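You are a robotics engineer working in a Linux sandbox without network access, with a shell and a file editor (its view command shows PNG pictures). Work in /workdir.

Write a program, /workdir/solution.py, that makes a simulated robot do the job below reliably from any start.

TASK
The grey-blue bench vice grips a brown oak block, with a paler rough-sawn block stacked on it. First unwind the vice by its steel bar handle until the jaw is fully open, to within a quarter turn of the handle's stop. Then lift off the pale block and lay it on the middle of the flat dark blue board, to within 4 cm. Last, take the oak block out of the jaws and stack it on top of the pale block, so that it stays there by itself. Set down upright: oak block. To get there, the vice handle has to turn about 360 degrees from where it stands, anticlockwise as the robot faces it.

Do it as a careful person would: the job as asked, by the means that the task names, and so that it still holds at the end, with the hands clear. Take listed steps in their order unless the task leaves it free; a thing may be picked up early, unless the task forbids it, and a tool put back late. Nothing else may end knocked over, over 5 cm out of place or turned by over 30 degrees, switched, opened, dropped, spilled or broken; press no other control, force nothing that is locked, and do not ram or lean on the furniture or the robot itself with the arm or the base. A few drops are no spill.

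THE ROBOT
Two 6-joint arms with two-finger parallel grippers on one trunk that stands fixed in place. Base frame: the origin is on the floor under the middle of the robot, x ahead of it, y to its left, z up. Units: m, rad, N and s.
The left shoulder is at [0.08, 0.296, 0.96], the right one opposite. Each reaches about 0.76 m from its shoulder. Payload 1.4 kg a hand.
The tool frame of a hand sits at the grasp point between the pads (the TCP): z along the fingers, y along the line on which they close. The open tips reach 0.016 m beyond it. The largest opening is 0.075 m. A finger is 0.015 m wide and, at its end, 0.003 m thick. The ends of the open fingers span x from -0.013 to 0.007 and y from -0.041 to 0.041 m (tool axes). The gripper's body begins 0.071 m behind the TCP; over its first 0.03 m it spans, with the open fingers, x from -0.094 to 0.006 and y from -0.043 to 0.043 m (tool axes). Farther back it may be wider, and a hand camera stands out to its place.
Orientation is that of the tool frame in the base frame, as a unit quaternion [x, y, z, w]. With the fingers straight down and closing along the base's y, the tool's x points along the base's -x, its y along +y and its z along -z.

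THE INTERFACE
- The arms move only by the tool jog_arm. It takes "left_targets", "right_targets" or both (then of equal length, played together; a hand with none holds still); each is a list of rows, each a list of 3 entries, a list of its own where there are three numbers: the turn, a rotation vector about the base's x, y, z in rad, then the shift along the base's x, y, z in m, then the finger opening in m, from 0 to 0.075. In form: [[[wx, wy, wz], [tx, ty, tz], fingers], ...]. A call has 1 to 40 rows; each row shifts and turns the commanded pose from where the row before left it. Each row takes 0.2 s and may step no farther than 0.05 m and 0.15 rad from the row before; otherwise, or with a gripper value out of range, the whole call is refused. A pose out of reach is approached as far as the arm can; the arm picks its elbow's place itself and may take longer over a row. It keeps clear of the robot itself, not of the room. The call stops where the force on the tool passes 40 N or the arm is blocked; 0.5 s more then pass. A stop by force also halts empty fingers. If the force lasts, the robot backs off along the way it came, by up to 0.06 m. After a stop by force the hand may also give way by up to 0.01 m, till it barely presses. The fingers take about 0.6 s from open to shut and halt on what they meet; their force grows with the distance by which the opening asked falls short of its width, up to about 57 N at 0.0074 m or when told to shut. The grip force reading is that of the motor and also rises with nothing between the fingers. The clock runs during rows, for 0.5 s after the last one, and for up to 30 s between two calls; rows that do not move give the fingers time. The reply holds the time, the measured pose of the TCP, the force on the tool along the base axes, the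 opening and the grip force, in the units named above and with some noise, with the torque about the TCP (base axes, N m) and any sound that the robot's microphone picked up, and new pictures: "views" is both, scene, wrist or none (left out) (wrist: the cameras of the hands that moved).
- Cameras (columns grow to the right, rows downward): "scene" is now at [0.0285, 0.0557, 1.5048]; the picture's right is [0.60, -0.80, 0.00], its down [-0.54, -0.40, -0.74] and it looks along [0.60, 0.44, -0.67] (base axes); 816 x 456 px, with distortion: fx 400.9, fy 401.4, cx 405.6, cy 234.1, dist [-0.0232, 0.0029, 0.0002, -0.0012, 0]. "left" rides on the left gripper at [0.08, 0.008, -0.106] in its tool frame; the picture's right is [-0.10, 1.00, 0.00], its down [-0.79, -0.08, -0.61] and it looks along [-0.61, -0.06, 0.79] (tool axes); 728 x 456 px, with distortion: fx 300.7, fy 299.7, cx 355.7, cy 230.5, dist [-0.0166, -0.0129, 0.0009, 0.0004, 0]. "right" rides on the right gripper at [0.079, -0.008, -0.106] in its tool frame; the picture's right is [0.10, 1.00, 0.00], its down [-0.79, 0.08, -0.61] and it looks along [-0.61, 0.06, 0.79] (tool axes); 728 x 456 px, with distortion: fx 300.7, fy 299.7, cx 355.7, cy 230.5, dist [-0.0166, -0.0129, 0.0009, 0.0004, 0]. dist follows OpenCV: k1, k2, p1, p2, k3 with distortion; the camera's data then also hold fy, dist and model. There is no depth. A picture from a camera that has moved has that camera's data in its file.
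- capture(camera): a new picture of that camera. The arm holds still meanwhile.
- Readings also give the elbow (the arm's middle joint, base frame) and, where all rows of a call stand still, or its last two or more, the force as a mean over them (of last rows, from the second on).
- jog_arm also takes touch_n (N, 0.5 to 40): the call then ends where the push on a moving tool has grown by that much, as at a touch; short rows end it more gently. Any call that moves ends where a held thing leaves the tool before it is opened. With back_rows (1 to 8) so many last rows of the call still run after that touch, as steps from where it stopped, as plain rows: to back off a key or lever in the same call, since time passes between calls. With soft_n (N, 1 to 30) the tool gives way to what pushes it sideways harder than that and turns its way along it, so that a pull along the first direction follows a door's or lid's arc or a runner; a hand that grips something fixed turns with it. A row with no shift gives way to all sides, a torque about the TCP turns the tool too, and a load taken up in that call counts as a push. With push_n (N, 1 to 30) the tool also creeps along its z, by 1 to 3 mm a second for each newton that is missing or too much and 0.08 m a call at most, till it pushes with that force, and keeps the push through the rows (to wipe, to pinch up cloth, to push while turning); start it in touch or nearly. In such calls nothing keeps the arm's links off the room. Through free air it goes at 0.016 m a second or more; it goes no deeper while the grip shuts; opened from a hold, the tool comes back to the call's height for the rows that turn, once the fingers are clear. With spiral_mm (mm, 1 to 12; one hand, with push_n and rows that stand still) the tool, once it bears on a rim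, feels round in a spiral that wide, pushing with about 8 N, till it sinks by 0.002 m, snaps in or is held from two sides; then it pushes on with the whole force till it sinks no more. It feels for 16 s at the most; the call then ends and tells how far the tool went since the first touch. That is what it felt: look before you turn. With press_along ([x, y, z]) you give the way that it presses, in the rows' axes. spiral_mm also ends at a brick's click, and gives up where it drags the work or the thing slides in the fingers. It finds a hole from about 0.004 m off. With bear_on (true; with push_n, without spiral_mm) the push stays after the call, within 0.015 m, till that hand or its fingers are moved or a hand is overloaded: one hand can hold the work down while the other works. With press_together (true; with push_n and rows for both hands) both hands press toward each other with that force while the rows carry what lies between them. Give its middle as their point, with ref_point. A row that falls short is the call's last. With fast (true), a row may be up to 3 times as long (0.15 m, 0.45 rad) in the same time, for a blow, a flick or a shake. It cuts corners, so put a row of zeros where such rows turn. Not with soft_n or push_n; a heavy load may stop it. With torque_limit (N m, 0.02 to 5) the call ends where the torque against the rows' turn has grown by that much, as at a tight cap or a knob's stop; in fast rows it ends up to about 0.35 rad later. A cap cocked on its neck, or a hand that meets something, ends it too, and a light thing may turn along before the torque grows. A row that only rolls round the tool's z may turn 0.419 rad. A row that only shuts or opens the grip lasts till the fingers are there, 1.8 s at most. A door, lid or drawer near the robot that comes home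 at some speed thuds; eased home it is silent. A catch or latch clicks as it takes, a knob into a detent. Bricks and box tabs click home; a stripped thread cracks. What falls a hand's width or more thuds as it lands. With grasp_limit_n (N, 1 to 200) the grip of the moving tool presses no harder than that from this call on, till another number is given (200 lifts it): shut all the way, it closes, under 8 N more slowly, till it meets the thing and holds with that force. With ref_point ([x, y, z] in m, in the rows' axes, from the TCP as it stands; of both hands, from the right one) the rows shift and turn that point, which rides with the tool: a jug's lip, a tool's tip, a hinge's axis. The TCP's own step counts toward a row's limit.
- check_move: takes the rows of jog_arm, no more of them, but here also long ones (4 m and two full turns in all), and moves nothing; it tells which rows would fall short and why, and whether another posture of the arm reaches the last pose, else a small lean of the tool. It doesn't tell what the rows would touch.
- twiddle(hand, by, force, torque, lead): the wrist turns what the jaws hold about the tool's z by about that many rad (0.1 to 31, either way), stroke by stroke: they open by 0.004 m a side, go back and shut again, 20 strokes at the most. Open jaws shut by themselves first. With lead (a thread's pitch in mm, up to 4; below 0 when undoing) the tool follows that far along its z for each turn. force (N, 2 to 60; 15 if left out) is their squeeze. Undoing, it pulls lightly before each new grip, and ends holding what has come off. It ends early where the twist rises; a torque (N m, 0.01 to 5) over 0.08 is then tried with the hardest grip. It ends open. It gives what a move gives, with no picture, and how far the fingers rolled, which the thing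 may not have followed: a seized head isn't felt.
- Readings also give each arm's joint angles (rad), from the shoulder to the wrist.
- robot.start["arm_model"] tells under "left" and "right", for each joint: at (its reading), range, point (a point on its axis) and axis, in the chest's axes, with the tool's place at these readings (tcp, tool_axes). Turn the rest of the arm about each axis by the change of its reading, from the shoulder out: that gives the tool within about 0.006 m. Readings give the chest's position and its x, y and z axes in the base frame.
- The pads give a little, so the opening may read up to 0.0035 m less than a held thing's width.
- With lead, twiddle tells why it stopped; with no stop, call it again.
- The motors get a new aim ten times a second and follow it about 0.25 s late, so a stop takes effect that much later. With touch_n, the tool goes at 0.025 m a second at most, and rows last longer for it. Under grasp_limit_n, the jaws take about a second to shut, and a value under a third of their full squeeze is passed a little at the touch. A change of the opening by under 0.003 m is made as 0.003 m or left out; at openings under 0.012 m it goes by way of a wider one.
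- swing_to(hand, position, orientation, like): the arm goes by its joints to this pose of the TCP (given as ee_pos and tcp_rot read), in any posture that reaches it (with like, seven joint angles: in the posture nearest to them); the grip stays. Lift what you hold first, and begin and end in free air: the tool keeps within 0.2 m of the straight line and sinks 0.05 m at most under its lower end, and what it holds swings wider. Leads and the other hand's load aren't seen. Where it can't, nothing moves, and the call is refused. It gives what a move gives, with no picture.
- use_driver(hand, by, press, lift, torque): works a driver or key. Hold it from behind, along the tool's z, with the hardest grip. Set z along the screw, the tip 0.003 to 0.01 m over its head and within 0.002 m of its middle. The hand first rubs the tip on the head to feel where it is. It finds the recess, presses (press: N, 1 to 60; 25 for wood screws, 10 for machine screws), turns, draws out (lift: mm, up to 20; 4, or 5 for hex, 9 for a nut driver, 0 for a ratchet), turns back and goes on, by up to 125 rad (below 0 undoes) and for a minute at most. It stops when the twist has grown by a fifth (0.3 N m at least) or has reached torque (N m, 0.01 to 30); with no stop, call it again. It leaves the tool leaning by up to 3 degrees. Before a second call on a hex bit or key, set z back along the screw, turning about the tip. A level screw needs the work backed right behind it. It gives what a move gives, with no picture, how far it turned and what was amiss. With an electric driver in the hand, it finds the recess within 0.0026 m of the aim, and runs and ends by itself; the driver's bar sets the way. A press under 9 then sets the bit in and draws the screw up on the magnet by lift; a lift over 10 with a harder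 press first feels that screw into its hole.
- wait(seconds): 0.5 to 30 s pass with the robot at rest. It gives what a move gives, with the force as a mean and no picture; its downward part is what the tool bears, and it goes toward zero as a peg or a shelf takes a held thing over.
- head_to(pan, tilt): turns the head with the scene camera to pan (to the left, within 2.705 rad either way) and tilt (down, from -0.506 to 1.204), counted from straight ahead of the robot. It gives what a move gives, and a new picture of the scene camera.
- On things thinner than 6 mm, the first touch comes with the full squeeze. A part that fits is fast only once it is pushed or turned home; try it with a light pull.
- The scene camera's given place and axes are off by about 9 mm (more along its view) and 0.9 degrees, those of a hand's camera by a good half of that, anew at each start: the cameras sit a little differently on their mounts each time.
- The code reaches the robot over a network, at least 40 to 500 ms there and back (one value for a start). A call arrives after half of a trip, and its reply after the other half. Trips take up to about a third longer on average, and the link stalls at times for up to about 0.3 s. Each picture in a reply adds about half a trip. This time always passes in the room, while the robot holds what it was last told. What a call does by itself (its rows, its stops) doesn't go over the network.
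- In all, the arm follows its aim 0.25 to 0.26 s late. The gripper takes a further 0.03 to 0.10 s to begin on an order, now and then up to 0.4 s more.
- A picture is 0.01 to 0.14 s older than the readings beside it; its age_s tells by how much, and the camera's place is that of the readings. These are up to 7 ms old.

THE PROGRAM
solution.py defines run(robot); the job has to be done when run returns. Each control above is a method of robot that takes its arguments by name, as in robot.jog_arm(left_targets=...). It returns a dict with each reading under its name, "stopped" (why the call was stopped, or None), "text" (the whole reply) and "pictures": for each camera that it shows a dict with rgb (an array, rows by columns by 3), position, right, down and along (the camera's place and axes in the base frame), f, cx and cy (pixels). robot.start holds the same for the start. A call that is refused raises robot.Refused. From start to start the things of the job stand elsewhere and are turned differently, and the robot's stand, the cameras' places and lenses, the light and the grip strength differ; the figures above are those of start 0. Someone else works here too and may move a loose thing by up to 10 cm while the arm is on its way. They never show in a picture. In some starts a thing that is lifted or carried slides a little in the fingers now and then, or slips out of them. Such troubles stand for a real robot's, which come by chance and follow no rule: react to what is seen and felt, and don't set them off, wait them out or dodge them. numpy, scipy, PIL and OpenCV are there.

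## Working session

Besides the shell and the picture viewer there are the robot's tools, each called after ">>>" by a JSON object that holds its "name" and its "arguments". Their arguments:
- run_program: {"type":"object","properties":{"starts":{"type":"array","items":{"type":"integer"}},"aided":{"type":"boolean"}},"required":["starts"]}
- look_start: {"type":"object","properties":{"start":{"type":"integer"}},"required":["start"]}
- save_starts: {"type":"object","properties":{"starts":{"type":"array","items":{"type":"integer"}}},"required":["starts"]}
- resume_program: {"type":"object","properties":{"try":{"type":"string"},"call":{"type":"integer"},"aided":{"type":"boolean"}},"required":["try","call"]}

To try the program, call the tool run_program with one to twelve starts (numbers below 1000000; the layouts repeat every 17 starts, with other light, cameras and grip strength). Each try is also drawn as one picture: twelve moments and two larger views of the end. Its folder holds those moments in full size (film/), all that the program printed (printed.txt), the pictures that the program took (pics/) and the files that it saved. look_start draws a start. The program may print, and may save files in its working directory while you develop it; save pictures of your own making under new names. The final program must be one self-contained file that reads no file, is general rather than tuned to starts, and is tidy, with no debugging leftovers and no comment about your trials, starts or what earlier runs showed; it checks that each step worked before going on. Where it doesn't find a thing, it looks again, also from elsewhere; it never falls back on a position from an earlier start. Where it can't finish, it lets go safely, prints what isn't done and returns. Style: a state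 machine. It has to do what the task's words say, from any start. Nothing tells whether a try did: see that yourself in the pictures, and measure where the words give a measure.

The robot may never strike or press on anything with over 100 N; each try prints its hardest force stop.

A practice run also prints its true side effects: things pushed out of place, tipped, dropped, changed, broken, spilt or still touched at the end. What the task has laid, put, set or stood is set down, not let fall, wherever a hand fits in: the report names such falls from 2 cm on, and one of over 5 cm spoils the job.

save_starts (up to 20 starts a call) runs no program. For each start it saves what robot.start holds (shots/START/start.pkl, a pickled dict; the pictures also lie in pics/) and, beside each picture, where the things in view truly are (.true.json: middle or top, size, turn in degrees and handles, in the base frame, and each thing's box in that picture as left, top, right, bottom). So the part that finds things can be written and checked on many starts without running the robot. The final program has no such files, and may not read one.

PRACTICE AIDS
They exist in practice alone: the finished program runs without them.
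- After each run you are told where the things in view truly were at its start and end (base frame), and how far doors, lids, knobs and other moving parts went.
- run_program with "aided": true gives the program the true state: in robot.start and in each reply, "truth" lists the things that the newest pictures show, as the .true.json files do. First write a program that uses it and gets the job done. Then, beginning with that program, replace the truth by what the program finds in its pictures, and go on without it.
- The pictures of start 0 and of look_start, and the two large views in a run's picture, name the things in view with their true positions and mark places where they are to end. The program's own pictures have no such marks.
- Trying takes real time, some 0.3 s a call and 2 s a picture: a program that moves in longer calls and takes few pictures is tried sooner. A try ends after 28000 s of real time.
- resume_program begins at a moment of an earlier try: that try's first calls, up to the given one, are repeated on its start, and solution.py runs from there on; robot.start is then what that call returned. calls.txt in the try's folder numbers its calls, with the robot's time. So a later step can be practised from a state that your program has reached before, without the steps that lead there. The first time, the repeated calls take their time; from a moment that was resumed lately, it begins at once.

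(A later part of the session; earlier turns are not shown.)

```bash
cd /workdir && ls -la . src dev && wc -l src/*.py dev/*.py && cat dev/build.sh && cat src/1_*.py src/2_*.py
```

```text
.:
total 100
drwxr-xr-x  8 agent agent  4096 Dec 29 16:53 .
drwxr-xr-x 22 root  root   4096 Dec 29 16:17 ..
drwxr-xr-x  3 agent agent  4096 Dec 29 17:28 dev
drwxr-xr-x  2 agent agent  4096 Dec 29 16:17 pics
drwxr-xr-x  5 agent agent  4096 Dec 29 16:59 runs
drwxr-xr-x 22 agent agent  4096 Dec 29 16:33 shots
-rw-r--r--  1 agent agent 68747 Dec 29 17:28 solution.py
drwxr-xr-x  2 agent agent  4096 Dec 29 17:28 src
drwxr-xr-x  3 agent agent  4096 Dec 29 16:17 start0

dev:
total 124
drwxr-xr-x 3 agent agent  4096 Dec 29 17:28 .
drwxr-xr-x 8 agent agent  4096 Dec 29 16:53 ..
drwxr-xr-x 2 agent agent  4096 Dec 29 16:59 __pycache__
-rwxr-xr-x 1 agent agent   263 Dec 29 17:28 build.sh
-rw-r--r-- 1 agent agent   682 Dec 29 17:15 common.py
-rw-r--r-- 1 agent agent  4180 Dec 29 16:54 dims.py
-rw-r--r-- 1 agent agent  5017 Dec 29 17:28 harness.py
-rw-r--r-- 1 agent agent  1922 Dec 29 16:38 kin.py
-rw-r--r-- 1 agent agent   444 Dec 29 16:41 lay.py
-rw-r--r-- 1 agent agent  3387 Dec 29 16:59 lib.py
-rw-r--r-- 1 agent agent  1545 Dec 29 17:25 plans.py
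-rw-r--r-- 1 agent agent   526 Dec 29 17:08 sheet.py
-rw-r--r-- 1 agent agent 63730 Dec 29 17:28 sol.py
-rw-r--r-- 1 agent agent  1801 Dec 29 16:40 viz.py

src:
total 88
drwxr-xr-x 2 agent agent  4096 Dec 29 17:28 .
drwxr-xr-x 8 agent agent  4096 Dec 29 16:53 ..
-rw-r--r-- 1 agent agent  5468 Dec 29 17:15 1_geom.py
-rw-r--r-- 1 agent agent  6251 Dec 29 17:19 2_shapes.py
-rw-r--r-- 1 agent agent 14549 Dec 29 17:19 3_vision.py
-rw-r--r-- 1 agent agent  5069 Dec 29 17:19 4_world.py
-rw-r--r-- 1 agent agent  5011 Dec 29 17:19 5_arm.py
-rw-r--r-- 1 agent agent 13796 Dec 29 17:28 6_plan.py
-rw-r--r-- 1 agent agent 13586 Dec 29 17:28 7_job.py
   146 src/1_geom.py
   123 src/2_shapes.py
   270 src/3_vision.py
   101 src/4_world.py
   122 src/5_arm.py
   269 src/6_plan.py
   310 src/7_job.py
    11 dev/common.py
    61 dev/dims.py
    78 dev/harness.py
    38 dev/kin.py
     5 dev/lay.py
    62 dev/lib.py
    23 dev/plans.py
     8 dev/sheet.py
  1341 dev/sol.py
    35 dev/viz.py
  3003 total
#!/bin/bash
# build.sh [final]
cd /workdir/src; cat $(ls [0-9]_*.py) > /workdir/dev/sol.py
if [ "$1" = final ]; then cp /workdir/dev/sol.py /workdir/solution.py; elif [ "$1" = dev ]; then cat /workdir/dev/sol.py /workdir/dev/harness.py > /workdir/solution.py; fi
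"""Unwind a bench vice, lay the pale block on the dark board and stack the oak block on it."""
from dataclasses import dataclass, replace
from enum import Enum, auto
from itertools import product

import cv2
import numpy as np
from scipy.spatial.transform import Rotation

rad = np.radians
UP = np.array([0.0, 0.0, 1.0])


# ---------------------------------------------------------------- poses (4 x 4 matrices, also in stacks)

def unit(v):
    return v / np.maximum(np.linalg.norm(v, axis=-1, keepdims=True), 1e-12)


def pose(position=(0.0, 0.0, 0.0), rotation=np.eye(3)):
    position = np.asarray(position, float)
    out = np.zeros(np.broadcast_shapes(position.shape[:-1], rotation.shape[:-2]) + (4, 4))
    out[..., :3, :3], out[..., :3, 3], out[..., 3, 3] = rotation, position, 1.0
    return out


def place_of(T):
    return T[..., :3, 3]


def turn_of(T):
    return T[..., :3, :3]


def inverse(T):
    back = np.swapaxes(turn_of(T), -1, -2)
    return pose(-(back @ place_of(T)[..., None])[..., 0], back)


def apply(T, points):
    """Points (n, 3) carried by one pose or by each of a stack of poses."""
    return np.asarray(points, float) @ np.swapaxes(turn_of(T), -1, -2) + place_of(T)[..., None, :]


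def shifted(T, step):
    return pose(place_of(T) + step, turn_of(T))


def about(axis, angle):
    """Rotation matrices about x (0), y (1) or z (2)."""
    angle = np.asarray(angle, float)
    i, j = (axis + 1) % 3, (axis + 2) % 3
    out = np.zeros(angle.shape + (3, 3))
    out[..., axis, axis] = 1.0
    out[..., i, i] = out[..., j, j] = np.cos(angle)
    out[..., j, i], out[..., i, j] = np.sin(angle), -np.sin(angle)
    return out


def spin(vector):
    return Rotation.from_rotvec(vector).as_matrix()


def spin_between(first, second):
    """Rotation vector that takes the orientation of the first pose to that of the second."""
    return Rotation.from_matrix(turn_of(second) @ np.swapaxes(turn_of(first), -1, -2)).as_rotvec()


def heading(T):
    return np.arctan2(T[..., 1, 0], T[..., 0, 0])


def flat(position, yaw):
    return pose(position, about(2, yaw))


def pointing(yaw, pitch, roll=0.0):
    """Tool orientation with the fingers toward yaw, pitched down; at roll 0 they close level."""
    return about(2, yaw) @ about(1, np.pi / 2 + np.asarray(pitch)) @ about(2, roll)


def twist(steps, pivot):
    """Motions that turn by steps[3:] about the pivot and shift by steps[:3]."""
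    turns = spin(steps[..., 3:])
    return pose(steps[..., :3] + pivot - turns @ pivot, turns)


def nudged(T, step):
    """Poses shifted by step[:3] and turned about their own origins by step[3:]."""
    return pose(place_of(T) + step[:3], spin(step[3:]) @ turn_of(T))


def step_between(first, second):
    return np.r_[place_of(second) - place_of(first), spin_between(first, second)]


def line(start, end, step=0.02, turn=0.1):
    """Evenly spaced poses from just after start to end."""
    shift, vector = place_of(end) - place_of(start), spin_between(start, end)
    count = max(1, int(np.ceil(max(np.linalg.norm(shift) / step, np.linalg.norm(vector) / turn))))
    share = np.arange(1, count + 1)[:, None] / count
    return pose(place_of(start) + share * shift, spin(share * vector) @ turn_of(start))


def polyline(poses, step=0.02, turn=0.1):
    return np.concatenate([line(a, b, step, turn) for a, b in zip(poses, poses[1:])])


# ---------------------------------------------------------------- the arms

ARM_BASE = {"left": np.array([0.06, 0.3, 0.96]), "right": np.array([0.06, -0.3, 0.96])}
SHOULDER_OUT, UPPER_ARM, WRIST_LINK = 0.02, 0.264, 0.074
FOREARM = np.array([-0.06, 0.0, 0.245])
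WRIST_TO_TCP = np.array([0.044, 0.0, 0.1663])
JOINT_LOW = np.array([-2.58, -1.535, 0.035, -1.535, -1.535, -2.059])
JOINT_HIGH = np.array([2.58, 2.059, 3.054, 1.535, 1.535, 2.059])
OPEN = 0.075


def forward(side, q):
    """Tool pose, and the frames of upper arm, forearm and wrist link, at joint angles q."""
    swivel = about(2, q[..., 0])
    upper = pose(ARM_BASE[side] + SHOULDER_OUT * swivel[..., 0], swivel @ about(1, q[..., 1]))
    fore = upper @ pose((0, 0, UPPER_ARM), about(1, q[..., 2]))
    link = fore @ pose(FOREARM, about(1, q[..., 3]))
    wrist = link @ pose((0, 0, WRIST_LINK), about(0, q[..., 4]) @ about(2, q[..., 5]))
    return wrist @ pose(WRIST_TO_TCP), (upper, fore, link)


def backward(side, T):
    """Joint angles for tool poses, and how far (m) they are inside the arm's reach and joint ranges."""
    wrist = place_of(T) - turn_of(T) @ WRIST_TO_TCP - ARM_BASE[side]
    swivel = np.arctan2(wrist[..., 1], wrist[..., 0])
    m = about(2, -swivel) @ turn_of(T)
    pitch = np.arctan2(m[..., 0, 2], m[..., 2, 2])
    out = np.hypot(wrist[..., 0], wrist[..., 1]) - SHOULDER_OUT - WRIST_LINK * np.sin(pitch)
    up = wrist[..., 2] - WRIST_LINK * np.cos(pitch)
    span, fore = np.hypot(out, up), np.linalg.norm(FOREARM)
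    bend = np.arccos(np.clip((span ** 2 - UPPER_ARM ** 2 - fore ** 2) / (2 * UPPER_ARM * fore), -1, 1))
    shoulder = np.arctan2(out, up) - np.arctan2(fore * np.sin(bend), UPPER_ARM + fore * np.cos(bend))
    elbow = bend - np.arctan2(FOREARM[0], FOREARM[2])
    q = np.stack([swivel, shoulder, elbow, (pitch - shoulder - elbow + np.pi) % (2 * np.pi) - np.pi,
                  np.arcsin(np.clip(-m[..., 1, 2], -1, 1)), np.arctan2(m[..., 1, 0], m[..., 1, 1])], -1)
    room = np.minimum(q - JOINT_LOW, JOINT_HIGH - q).min(-1)
    return q, np.minimum(UPPER_ARM + fore - span, 0.15 * room)


# ---------------------------------------------------------------- shapes of the things and of the robot

@dataclass(frozen=True)
class Solid:
    """A box, or with rod set a cylinder along its x axis."""
    frame: np.ndarray
    half: np.ndarray
    colour: str = ""
    bevel: float = 0.0
    rod: bool = False

    def moved(self, T):
        return replace(self, frame=T @ self.frame)

    def planes(self, grow=0.0):
        normals = np.concatenate([turn_of(self.frame).T, -turn_of(self.frame).T])
        return np.c_[normals, -normals @ place_of(self.frame) - np.tile(self.half, 2) - grow]

    def corners(self, grow=0.0):
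        return apply(self.frame, np.array(list(product((1, -1), repeat=3))) * (self.half + grow))

    def distance(self, points):
        beyond = np.abs((points - place_of(self.frame)) @ turn_of(self.frame)) - self.half
        return np.linalg.norm(np.maximum(beyond, 0), axis=-1) + np.minimum(beyond.max(-1), 0)


def box(x, y, z, colour="", bevel=0.0):
    limits = np.array([x, y, z], float)
    return Solid(pose(limits.mean(1)), np.ptp(limits, axis=1) / 2, colour, bevel)


def rod(frame, start, end, radius, colour):
    return Solid(frame @ pose(((start + end) / 2, 0, 0)), np.array([abs(end - start) / 2, radius, radius]), colour,
                 rod=True)


def moved(solids, T):
    return [solid.moved(T) for solid in solids]


# The loose things, each about its own middle with its length along x.
SHAPES = {"pale": Solid(pose(), np.array([0.09, 0.0225, 0.0225]), "pale"),
          "oak": Solid(pose(), np.array([0.08, 0.0225, 0.035]), "oak"),
          "board": Solid(pose(), np.array([0.15, 0.075, 0.0095]), "navy")}
WEIGHTS = {"pale": 2.0, "oak": 3.3}
BLOCK_WIDTH = 0.045

# The vice's frame lies on the bench under the gripped block, with x along the screw, away from the handle.
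SCREW_HEIGHT, BAR_OUT, HUB_WIDTH, LEAD = 0.055, 0.1485, 0.026, 0.009
SEATS = {"oak": flat((0.0, 0.0, 0.095), np.pi / 2), "pale": pose((0.0, 0.0, 0.1525))}
BENCH_EDGE = -0.085
BENCH = box((BENCH_EDGE, 0.6), (-1.2, 1.2), (-0.04, 0.0), "wood")
# The arms keep to the strip of bench round the vice; the wall and the tools to either side are kept clear of.
STRIP = np.array([(BENCH_EDGE, 0.55), (-0.3, 0.42)])
OFF_LIMITS = (box((0.1, 0.6), (0.42, 1.2), (0.0, 0.2)), box((0.18, 0.6), (0.42, 1.2), (0.0, 0.8)),
              box((-0.02, 0.6), (-1.2, -0.3), (0.0, 0.17)), box((0.55, 0.7), (-1.2, 1.2), (0.0, 1.0)))
TRUNK = (box((-0.12, 0.06), (-0.1, 0.1), (0.0, 1.65)), box((-0.12, 0.14), (-0.4, 0.4), (0.84, 0.9)))


def jaw_travel(turned):
    return LEAD * turned / (2 * np.pi)


def vice_body(turned):
    """Foot, bed, fixed jaw, sliding jaw and nut after unwinding by this angle."""
    out = jaw_travel(turned)
    return [box((-0.06, 0.125), (-0.071, 0.071), (0.0, 0.015), "blue", 0.004),
            box((-0.068, 0.111), (-0.045, 0.045), (0.015, 0.059), "blue", 0.005),
            box((0.0265, 0.08), (-0.06, 0.06), (0.06, 0.114), "blue", 0.005),
            box((-0.064 - out, -0.0265 - out), (-0.06, 0.06), (0.06, 0.114), "blue", 0.005),
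            box((-0.129 - out, -0.064 - out), (-0.03, 0.03), (0.031, 0.089), "blue", 0.005)]


def vice_handle(turned, slant):
    """Hub, bar and end caps; slant is the bar's angle from level, anticlockwise as seen from the front."""
    hub = pose((-BAR_OUT - jaw_travel(turned), 0, SCREW_HEIGHT), about(0, -slant))
    bar = hub @ flat((0, 0, 0), np.pi / 2)
    return [rod(hub, -0.0138, 0.022, 0.0133, "steel"), rod(bar, -0.07, 0.07, 0.0057, "steel"),
            rod(bar, -0.081, -0.069, 0.0096, "black"), rod(bar, 0.069, 0.081, 0.0096, "black")]


def finger_corners(width, sign):
    outline = [(0.007, 0.016, 0.003), (-0.008, 0.016, 0.003), (0.007, -0.066, 0.03), (-0.075, -0.066, 0.03)]
    return np.array([(x, sign * (width / 2 + y), z) for x, z, thick in outline for y in (0.0, thick)])


def hand_balls(width):
    """Spheres (x, y, z, radius) in the tool frame that fill the fingers, the gripper's body and its camera."""
    finger = [(0.005, 0.002, 0.014), (-0.006, 0.002, 0.014), (0.005, 0.002, -0.004), (0.005, 0.008, -0.004),
              (-0.022, 0.004, -0.006), (0.005, 0.002, -0.025), (0.005, 0.015, -0.025), (-0.04, 0.006, -0.026),
              (0.005, 0.002, -0.045), (0.005, 0.022, -0.045), (0.005, 0.002, -0.064), (0.005, 0.029, -0.064),
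              (-0.06, 0.015, -0.045), (-0.045, 0.029, -0.064), (-0.092, 0.002, -0.06), (-0.092, 0.025, -0.064)]
    balls = [(x, sign * (width / 2 + y), z, 0.002) for x, y, z in finger for sign in (1, -1)]
    balls += [(x, y, -0.076, 0.011) for x in (-0.004, -0.025, -0.045, -0.083) for y in (-0.033, -0.011, 0.011, 0.033)]
    balls += [(-0.044, 0, z, 0.032) for z in (-0.11, -0.14, -0.17)]
    balls += [(x, 0, -0.117, 0.006) for x in (0.0, 0.02, 0.04, 0.06)] + [(0.088, 0, -0.118, 0.019)]
    return np.array(balls)


# Spheres and boxes of the upper arm, the forearm and the wrist link, each in its own frame.
LINK_BALLS = (np.array([(0, 0, z, 0.045) for z in (0.09, 0.17, 0.264)]),
              np.array([(-0.06, 0, z, 0.04) for z in (0.04, 0.1, 0.16, 0.245)]),
              np.array([(0, 0, 0.03, 0.035), (-0.06, 0, 0.074, 0.04)]))
LINK_BOXES = (box((-0.04, 0.04), (-0.05, 0.05), (-0.06, 0.3)), box((-0.095, 0.035), (-0.05, 0.05), (-0.04, 0.09)),
              box((-0.09, -0.03), (-0.035, 0.035), (0.09, 0.28)), box((-0.09, 0.03), (-0.04, 0.04), (-0.03, 0.11)))
GRIPPER_BOXES = (box((-0.094, 0.007), (-0.045, 0.045), (-0.09, -0.066)),
                 box((-0.076, -0.012), (-0.032, 0.032), (-0.2, -0.09)),
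                 box((0.072, 0.104), (-0.022, 0.022), (-0.134, -0.102)))


def hand_outlines(tool, width, grow):
    """Corners of convex pieces that cover the fingers and the front of the gripper."""
    around = grow * np.concatenate([np.eye(3), -np.eye(3)])
    fingers = [(finger_corners(width, sign)[:, None] + around).reshape(-1, 3) for sign in (1, -1)]
    return [apply(tool, corners) for corners in fingers + [GRIPPER_BOXES[0].corners(grow)]]


def arm_solids(side, tool):
    upper, fore, link = forward(side, backward(side, tool)[0])[1]
    links = [solid.moved(frame) for solid, frame in zip(LINK_BOXES, (upper, fore, fore, link))]
    return links + moved(GRIPPER_BOXES, tool)
```

```bash
cd /workdir && cat src/3_*.py src/4_*.py
```

```text
# ---------------------------------------------------------------- seeing: models of the things are fitted to pictures

def ramp(value, zero, one):
    return np.clip((value - zero) / (one - zero), 0.0, 1.0)


COLOURS = ("blue", "navy", "oak", "pale", "wood", "steel", "black")


class View:
    """A picture, its camera and the parts of the robot (convex, by their corners) that hide things in it."""

    def __init__(self, picture, screens=()):
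        axes = np.column_stack([picture["right"], picture["down"], picture["along"]])
        self.frame = pose(picture["position"], Rotation.from_matrix(axes).as_matrix())
        self.focal = np.array([picture["f"], picture.get("fy", picture["f"])])
        self.centre = np.array([picture["cx"], picture["cy"]])
        self.dist = np.asarray(picture.get("dist", np.zeros(5)), float)
        self.size = np.array(picture["rgb"].shape[1::-1])
        self.clear = np.pad(np.ones(self.size[::-1] - 8, np.uint8), 4)
        for corners in screens:
            corners = corners[self.ahead(corners)]
            if len(corners) > 2:
                cv2.fillConvexPoly(self.clear, cv2.convexHull(np.rint(self.pixels(corners)).astype(np.int32)), 0)
        log = np.log(picture["rgb"].astype(np.float32) + 8.0)
        light, blue = log.mean(2), cv2.GaussianBlur(log[..., 2] - log[..., 0], (0, 0), 0.8)
        wood = (blue < np.median(blue)) & (light > np.median(light))
        self.image = np.dstack([light - np.median(light[wood]), blue - np.median(blue[wood])])
        self.layers = {}

    @property
    def eye(self):
        return place_of(self.frame)

    def pixels(self, points):
        local = (points - self.eye) @ turn_of(self.frame)
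        depth = np.maximum(local[..., 2], 1e-3)
        x, y = np.clip(local[..., 0] / depth, -1.7, 1.7), np.clip(local[..., 1] / depth, -1.3, 1.3)
        k1, k2, p1, p2, k3 = self.dist
        r = x * x + y * y
        gain = 1 + r * (k1 + r * (k2 + r * k3))
        bent = [x * gain + 2 * p1 * x * y + p2 * (r + 2 * x * x), y * gain + p1 * (r + 2 * y * y) + 2 * p2 * x * y]
        return np.stack(bent, -1) * self.focal + self.centre

    def ahead(self, points):
        return (points - self.eye) @ self.frame[:3, 2] > 0.01

    def shows(self, points):
        return self.ahead(points) & (self.clear.ravel()[self.index(points)] > 0)

    def hidden(self, points, hulls):
        """Which points lie behind or within one of the convex hulls."""
        out = np.zeros(len(points), bool)
        for planes in hulls:
            start = planes[:, :3] @ self.eye + planes[:, 3]
            rate = (points - self.eye) @ planes[:, :3].T
            cross = -start / np.where(np.abs(rate) < 1e-9, 1e-9, rate)
            enter = np.where(rate < 0, cross, 0.0).max(1, initial=0.0)
            out |= enter < np.where(rate >= 0, cross, 1.0).min(1, initial=1.0)
        return out

    def layer(self, blur):
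        """Slopes of lightness and blueness, and the likeness to each colour, at this blur."""
        if blur not in self.layers:
            soft = cv2.GaussianBlur(self.image, (0, 0), blur)
            slopes = np.dstack([cv2.Sobel(soft, cv2.CV_32F, dx, 1 - dx) for dx in (1, 0)]) * (blur + 0.5) / 8
            light, blue = cv2.GaussianBlur(self.image, (0, 0), 1.0).transpose(2, 0, 1)
            wood = ramp(blue, 0.35, 0.2)
            navy = ramp(blue, 0.3, 0.55) * ramp(light, -0.3, -0.6)
            likeness = [ramp(blue, 0.25, 0.55), navy, wood * (0.5 + 0.5 * ramp(blue, 0.0, -0.15)),
                        wood * ramp(blue, -0.3, -0.1) * (0.6 + 0.4 * ramp(light, -0.1, 0.25)), wood,
                        ramp(blue, 0.1, 0.3), ramp(light, -0.4, -0.8) * ramp(blue, 0.1, 0.3)]
            colours = np.dstack([cv2.GaussianBlur(plane, (0, 0), 0.6 * blur) for plane in likeness])
            slopes[self.clear == 0], colours[self.clear == 0] = 0.0, 0.3
            self.layers[blur] = slopes.reshape(-1, 4), colours.reshape(-1, len(COLOURS))
        return self.layers[blur]

    def index(self, points):
        at = np.clip(np.rint(self.pixels(points)), 0, self.size - 1).astype(int)
        return at[..., 1] * self.size[0] + at[..., 0]


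def solid_edges(solid, eye):
    """The edges of a solid that can show from the eye, as pairs of ends in its own frame."""
    eye, half, edges = apply(inverse(solid.frame), [eye])[0], solid.half, []
    if solid.rod:
        toward = np.arctan2(eye[2], eye[1])
        graze = np.arccos(min(1.0, half[1] / np.hypot(eye[1], eye[2])))
        rim = lambda x, angle: np.array([x, half[1] * np.cos(angle), half[1] * np.sin(angle)])
        edges += [(rim(-half[0], angle), rim(half[0], angle)) for angle in (toward - graze, toward + graze)]
        for x in (-half[0], half[0]):
            arc = np.linspace(-np.pi, np.pi, 11) if eye[0] / x > 1 else np.linspace(-graze, graze, 6)
            edges += [(rim(x, toward + a), rim(x, toward + b)) for a, b in zip(arc, arc[1:])]
        return edges
    axes = np.eye(3)
    for along, first, second in product(range(3), (1, -1), (1, -1)):
        normals = np.array([first * axes[(along + 1) % 3], second * axes[(along + 2) % 3]])
        middle = normals.sum(0) * (half - solid.bevel)
        sight = unit((eye - middle) * (1 - axes[along]))
        facing = normals @ sight > 0.0
        if facing.any():
            outward = unit(normals.sum(0) if facing.all() else np.cross(axes[along], sight))
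            middle = middle + solid.bevel * outward * np.sign(outward @ normals.sum(0))
            reach = axes[along] * (half[along] - solid.bevel)
            edges.append((middle - reach, middle + reach))
    return edges


def edge_points(solid, view, spacing=4.0):
    """Points along those edges, a few pixels apart, and the edges' directions there."""
    points, ways = [np.zeros((0, 3))], [np.zeros((0, 3))]
    for ends in solid_edges(solid, view.eye):
        start, end = apply(solid.frame, ends)
        length = np.linalg.norm(end - start) * view.focal[0] / np.linalg.norm((start + end) / 2 - view.eye)
        count = int(np.clip(round(length / spacing), 1, 60))
        points.append(start + (np.arange(count)[:, None] + 0.5) / count * (end - start))
        ways.append(np.tile(unit(end - start), (count, 1)))
    return np.concatenate(points), np.concatenate(ways)


def solid_faces(solid, eye):
    """Points on the faces of a solid that can show from the eye, in its own frame."""
    eye, half = apply(inverse(solid.frame), [eye])[0], solid.half
    if solid.rod:
        return np.linspace(-0.8, 0.8, 2 + int(half[0] / 0.008))[:, None] * half * (1, 0, 0)
    ticks = [np.linspace(-1, 1, 2 + min(8, int(size / 0.012))) * (size - 0.005) for size in half]
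    points = [np.zeros((0, 3))]
    for axis, sign in product(range(3), (1, -1)):
        if sign * eye[axis] - half[axis] > 0.15 * np.linalg.norm(eye):
            points.append(np.array(list(product(*[[sign * half[k]] if k == axis else ticks[k] for k in range(3)]))))
    return np.concatenate(points)


class Template:
    """What some solids show in a view: points on their edges, and coloured points on their faces."""

    def __init__(self, view, solids, others=(), anywhere=False):
        self.view = view
        points, ways, spots, colours = [], [], [], []
        for solid in solids:
            hulls = [other.planes(-0.0015) for other in [*solids, *others] if other is not solid]
            shown = lambda at: (anywhere | view.shows(at)) & ~view.hidden(at, hulls)
            edge, way = edge_points(solid, view)
            face = apply(solid.frame, solid_faces(solid, view.eye))
            keep = shown(edge)
            points.append(edge[keep])
            ways.append(way[keep])
            spots.append(face[shown(face)])
            colours.append(np.full(len(spots[-1]), COLOURS.index(solid.colour)))
        points, ways = np.concatenate(points), np.concatenate(ways)
        along = view.pixels(points + 0.001 * ways) - view.pixels(points)
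        full = 0.001 * view.focal[0] / np.linalg.norm(points - view.eye, axis=1)
        broadside = np.linalg.norm(along, axis=1) > 0.25 * full
        self.points, self.along = points[broadside], unit(along[broadside])
        self.across = self.along[:, ::-1] * (1, -1)
        self.spots, self.colours = np.concatenate(spots), np.concatenate(colours)

    def score(self, motions, blur, most=160):
        """How well the picture agrees (0 to 1) with the solids after each of these motions."""
        some = slice(None, None, 1 + len(self.points) // most)
        slope = self.view.layer(blur)[0][self.view.index(apply(motions, self.points[some]))]
        size = lambda way: np.linalg.norm(slope[..., :2] * way[some, :1] + slope[..., 2:] * way[some, 1:], axis=-1)
        edge = np.maximum(size(self.across) - 0.7 * size(self.along), 0.0)
        return 0.65 * (edge / (edge + 0.05)).mean(-1) + 0.35 * self.colour(motions, blur, most // 2)

    def colour(self, motions, blur, most):
        few = slice(None, None, 1 + len(self.spots) // most)
        return self.view.layer(blur)[1][self.view.index(apply(motions, self.spots[few])), self.colours[few]].mean(-1)

    def offsets(self, reach):
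        """For each edge point, how far across (px) the picture's edge lies, and how distinct that is."""
        steps = np.arange(-reach - 1, reach + 1.01, 0.5)
        grid = (self.view.pixels(self.points)[:, None, None] + steps[:, None, None] * self.across[:, None, None]
                + np.linspace(-3, 3, 5)[:, None] * self.along[:, None, None]).astype(np.float32)
        grid = grid.reshape(len(self.points), -1, 2)
        strip = cv2.remap(self.view.image, grid, None, cv2.INTER_LINEAR, borderMode=cv2.BORDER_REPLICATE)
        profile = strip.reshape(len(self.points), len(steps), 5, 2).mean(2)
        jump, steps = np.linalg.norm(profile[:, 3:] - profile[:, :-3], axis=-1), (steps[3:] + steps[:-3]) / 2
        peaks = (jump[:, 1:-1] >= jump[:, :-2]) & (jump[:, 1:-1] > jump[:, 2:])
        merit = peaks * jump[:, 1:-1] / (jump[:, 1:-1] + 0.15) * np.exp(-(steps[1:-1] / reach) ** 2)
        rows, best = np.arange(len(jump)), merit.argmax(1) + 1
        before, top, after = jump[rows, best - 1], jump[rows, best], jump[rows, best + 1]
        offset = steps[best] + 0.25 * (before - after) / np.minimum(before - 2 * top + after, -1e-6)
        return np.clip(offset, -reach, reach), peaks.any(1) * ramp(top, 0.025, 0.12)


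@dataclass
class Fit:
    """The motion that brings a model onto a picture, and how well its edges and its colours agree there."""
    motion: np.ndarray
    found: float = 0.0
    colour: float = 0.0
    edges: int = 0

    @property
    def merit(self):
        return self.found * self.colour * self.edges / (self.edges + 15)


def roughly_align(template, pivot, spread, blurs):
    """The best motion within the given spread (6 x 6, shift then turn), by an evolving crowd of guesses."""
    random = np.random.default_rng(0)
    crowd = 1.2 * random.normal(size=(1200, 6))
    crowd[0] = 0.0
    for blur, rounds in zip(blurs, (6, 5, 5)):
        for _ in range(rounds):
            merit = template.score(twist(crowd @ spread.T, pivot), blur) - 0.003 * (crowd ** 2).sum(1)
            elite = crowd[np.argsort(-merit)[:40]]
            parent, first, second = elite[random.integers(len(elite), size=(3, 300))]
            noise = 0.03 * blur * random.normal(size=parent.shape) * random.random((len(parent), 1))
            crowd = np.concatenate([elite, parent + 0.7 * (first - second) * random.random((len(parent), 1)) + noise])
    return crowd[0]


def fit(view, solids, pivot, spread, others=(), blurs=(4, 2, 1)):
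    """Fit solids to a view as one rigid body that may shift, and turn about the pivot, by about spread."""
    spread = np.diag(spread) if np.ndim(spread) == 1 else spread
    template = Template(view, solids, others)
    if len(template.points) < 12 or len(template.spots) < 2:
        return Fit(pose())
    state = roughly_align(template, pivot, spread, blurs) if blurs else np.zeros(6)
    for reach in (4.0, 3.0, 2.5, 2.0, 2.0):
        motion = twist(spread @ state, pivot)
        template = Template(view, moved(solids, motion), others)
        if len(template.points) < 12 or len(template.spots) < 2:
            return Fit(pose())
        offset, weight = template.offsets(reach)
        varied = twist((state + 0.01 * np.eye(6)) @ spread.T, pivot) @ inverse(motion)
        change = view.pixels(apply(varied, template.points)) - view.pixels(template.points)
        slope, step = (change * template.across).sum(-1).T / 0.01, np.zeros(6)
        for _ in range(6):
            trust = 0.5 * weight / (1 + ((offset - slope @ step) / (0.3 * reach)) ** 2) ** 2
            step = np.linalg.solve(slope.T * trust @ slope + np.eye(6), slope.T * trust @ offset - state)
        state = state + step
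    found = float(np.mean(weight * (np.abs(offset - slope @ step) < 1.2)))
    return Fit(twist(spread @ state, pivot), found, float(template.colour(pose(), 1, 400)), len(offset))


def likely_places(view, solids, spots, yaws, blur, count):
    """The level poses, among these spots and headings, at which the solids look most like the picture."""
    spots = spots[view.shows(spots)]
    if not len(spots):
        return []
    tiles = np.unique(np.floor(spots[:, :2] / 0.35), axis=0, return_inverse=True)[1].ravel()
    ranked = []
    for tile, yaw in product(range(tiles.max() + 1), yaws):
        near = spots[tiles == tile]
        template = Template(view, moved(solids, flat(near.mean(0), yaw)), anywhere=True)
        scores = template.score(pose(near - near.mean(0)), blur, 90)
        ranked += [(scores[k], flat(near[k], yaw)) for k in np.argsort(-scores)[:4]]
    best = []
    for _, place in sorted(ranked, key=lambda entry: -entry[0]):
        alike = [np.linalg.norm(place_of(place - other)) < 0.025 and abs(np.cos(heading(place) - heading(other))) > 0.93
                 for other in best]
        if not any(alike) and len(best) < count:
            best.append(place)
    return best


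def best_fit(view, solids, guesses, spread, others=(), blurs=(4, 2, 1)):
    """Fit solids, given about their own origin, from each guessed pose: the best pose and its fit."""
    fits = [(guess, fit(view, moved(solids, guess), place_of(guess), spread, others, blurs)) for guess in guesses]
    guess, best = max(fits, key=lambda entry: entry[1].merit, default=(pose(), Fit(pose())))
    return best.motion @ guess, best


def grid(*ticks):
    return np.stack(np.meshgrid(*ticks, indexing="ij"), -1).reshape(-1, len(ticks))


# ---------------------------------------------------------------- what is known of the bench

def level(T):
    return flat(place_of(T), heading(T))


def tilt(T):
    return np.arccos(np.clip(T[2, 2], -1, 1))


def find_vice(view):
    """The vice's frame, from a picture of it with both blocks in their seats, or None."""
    solids = vice_body(0.0) + [SHAPES[name].moved(seat) for name, seat in SEATS.items()]
    spots = grid(np.arange(0.3, 1.05, 0.012), np.arange(-0.7, 0.7, 0.012), (0.8, 0.9, 1.0))
    blueness = view.layer(4)[1][view.index(spots + 0.05 * UP), COLOURS.index("blue")]
    guesses = likely_places(view, solids, spots[blueness > 0.15], rad(np.arange(-90, 91, 15)), 4, 4)
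    vice, best = best_fit(view, solids, guesses, (0.04, 0.04, 0.04, 0.01, 0.01, 0.12))
    vice, best = best_fit(view, solids, [level(vice)], (0.02, 0.02, 0.02, 0.01, 0.01, 0.04))
    return level(vice) if best.merit > 0.35 else None


class World:
    """The vice, how far it is unwound, and where the loose things were last seen."""

    def __init__(self, vice):
        self.vice, self.turned, self.slant, self.unwound = vice, 0.0, 0.0, False
        self.places = {name: vice @ seat for name, seat in SEATS.items()}

    def solid(self, name):
        return SHAPES[name].moved(self.places[name])

    def body(self):
        return moved(vice_body(self.turned), self.vice)

    def handle(self):
        return moved(vice_handle(self.turned, self.slant), self.vice)

    def solids(self, *without):
        return self.body() + self.handle() + [self.solid(name) for name in self.places if name not in without]

    def obstacles(self, *without):
        return self.solids(*without) + moved([BENCH, *OFF_LIMITS], self.vice) + list(TRUNK)

    def hub(self):
        return self.vice @ pose((-BAR_OUT - jaw_travel(self.turned), 0, SCREW_HEIGHT))

    def offset(self, name, support):
        return place_of(inverse(self.places[support]) @ self.places[name])

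    def rests_on(self, name, support):
        offset, half = self.offset(name, support), SHAPES[support].half
        return (np.abs(offset[:2]) < half[:2]).all() and abs(offset[2] - half[2] - SHAPES[name].half[2]) < 0.012

    def in_jaws(self, name):
        offset = place_of(inverse(self.vice @ SEATS["oak"]) @ self.places[name])
        return name == "oak" and (np.abs(offset) < (0.05, 0.015, 0.015)).all()

    def resting(self, name, spots):
        """Where the thing's middle would be if it rested at these spots on whatever is there."""
        spots = np.c_[spots[:, :2], np.full(len(spots), self.vice[2, 3])]
        under = {"board": [], "pale": ["board", "oak"], "oak": ["board", "pale"]}[name]
        supports = [self.solid(other) for other in under if other in self.places] + self.body() * (name != "board")
        for solid in supports:
            over = (np.abs(apply(inverse(solid.frame), spots)[:, :2]) < solid.half[:2]).all(1)
            spots[over, 2] = np.maximum(spots[over, 2], solid.frame[2, 3] + solid.half[2])
        return spots + SHAPES[name].half[2] * UP

    def refit_vice(self, view):
        """Fit the vice, its blocks and the bench's edge again, and measure the bar's slant."""
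        edge = box((BENCH_EDGE, 0.6), (-0.5, 0.5), (-0.04, 0.0), "wood").moved(self.vice)
        solids = self.body() + [self.solid(name) for name in SEATS] + [edge]
        result = fit(view, solids, place_of(self.vice), (0.012, 0.012, 0.012, 0.012, 0.012, 0.03), self.handle())
        self.vice = level(result.motion @ self.vice)
        self.places.update({name: self.vice @ seat for name, seat in SEATS.items()})
        self.slant += self.slant_error(view, pose(), rad(np.arange(-90, 90, 10)))

    def slant_error(self, view, motion, errors):
        """By which of these angles the bar stands farther round than is thought."""
        body, handle = moved(self.body(), motion), moved(self.handle()[1:], motion)
        hub = motion @ self.hub()
        turns = hub @ pose(rotation=about(0, -errors)) @ inverse(hub)
        scores = [Template(view, moved(handle, turn), body, anywhere=True).score(pose(), 2) for turn in turns]
        return errors[np.argmax(scores)]

    def recognise(self, view, name, guesses):
        """Fit a thing near these poses and note its place; tells whether it is there."""
        spread = (0.008, 0.008, 0.003, 0.02, 0.02, 0.08)
        place, best = best_fit(view, [SHAPES[name]], guesses, spread, self.solids(name))
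        if best.merit > 0.3:
            self.places[name] = level(place)
        return best.merit > 0.3

    def locate(self, view, name):
        """Find a thing where it last was or else anywhere on the strip of bench; tells whether it was found."""
        if name in self.places and self.recognise(view, name, [self.places[name]]):
            return True
        spots = apply(self.vice, grid(*[np.arange(low, high, 0.01) for low, high in STRIP], [0.0]))
        guesses = likely_places(view, [SHAPES[name]], self.resting(name, spots), rad(np.arange(0, 180, 10)), 3, 6)
        return self.recognise(view, name, guesses)
```

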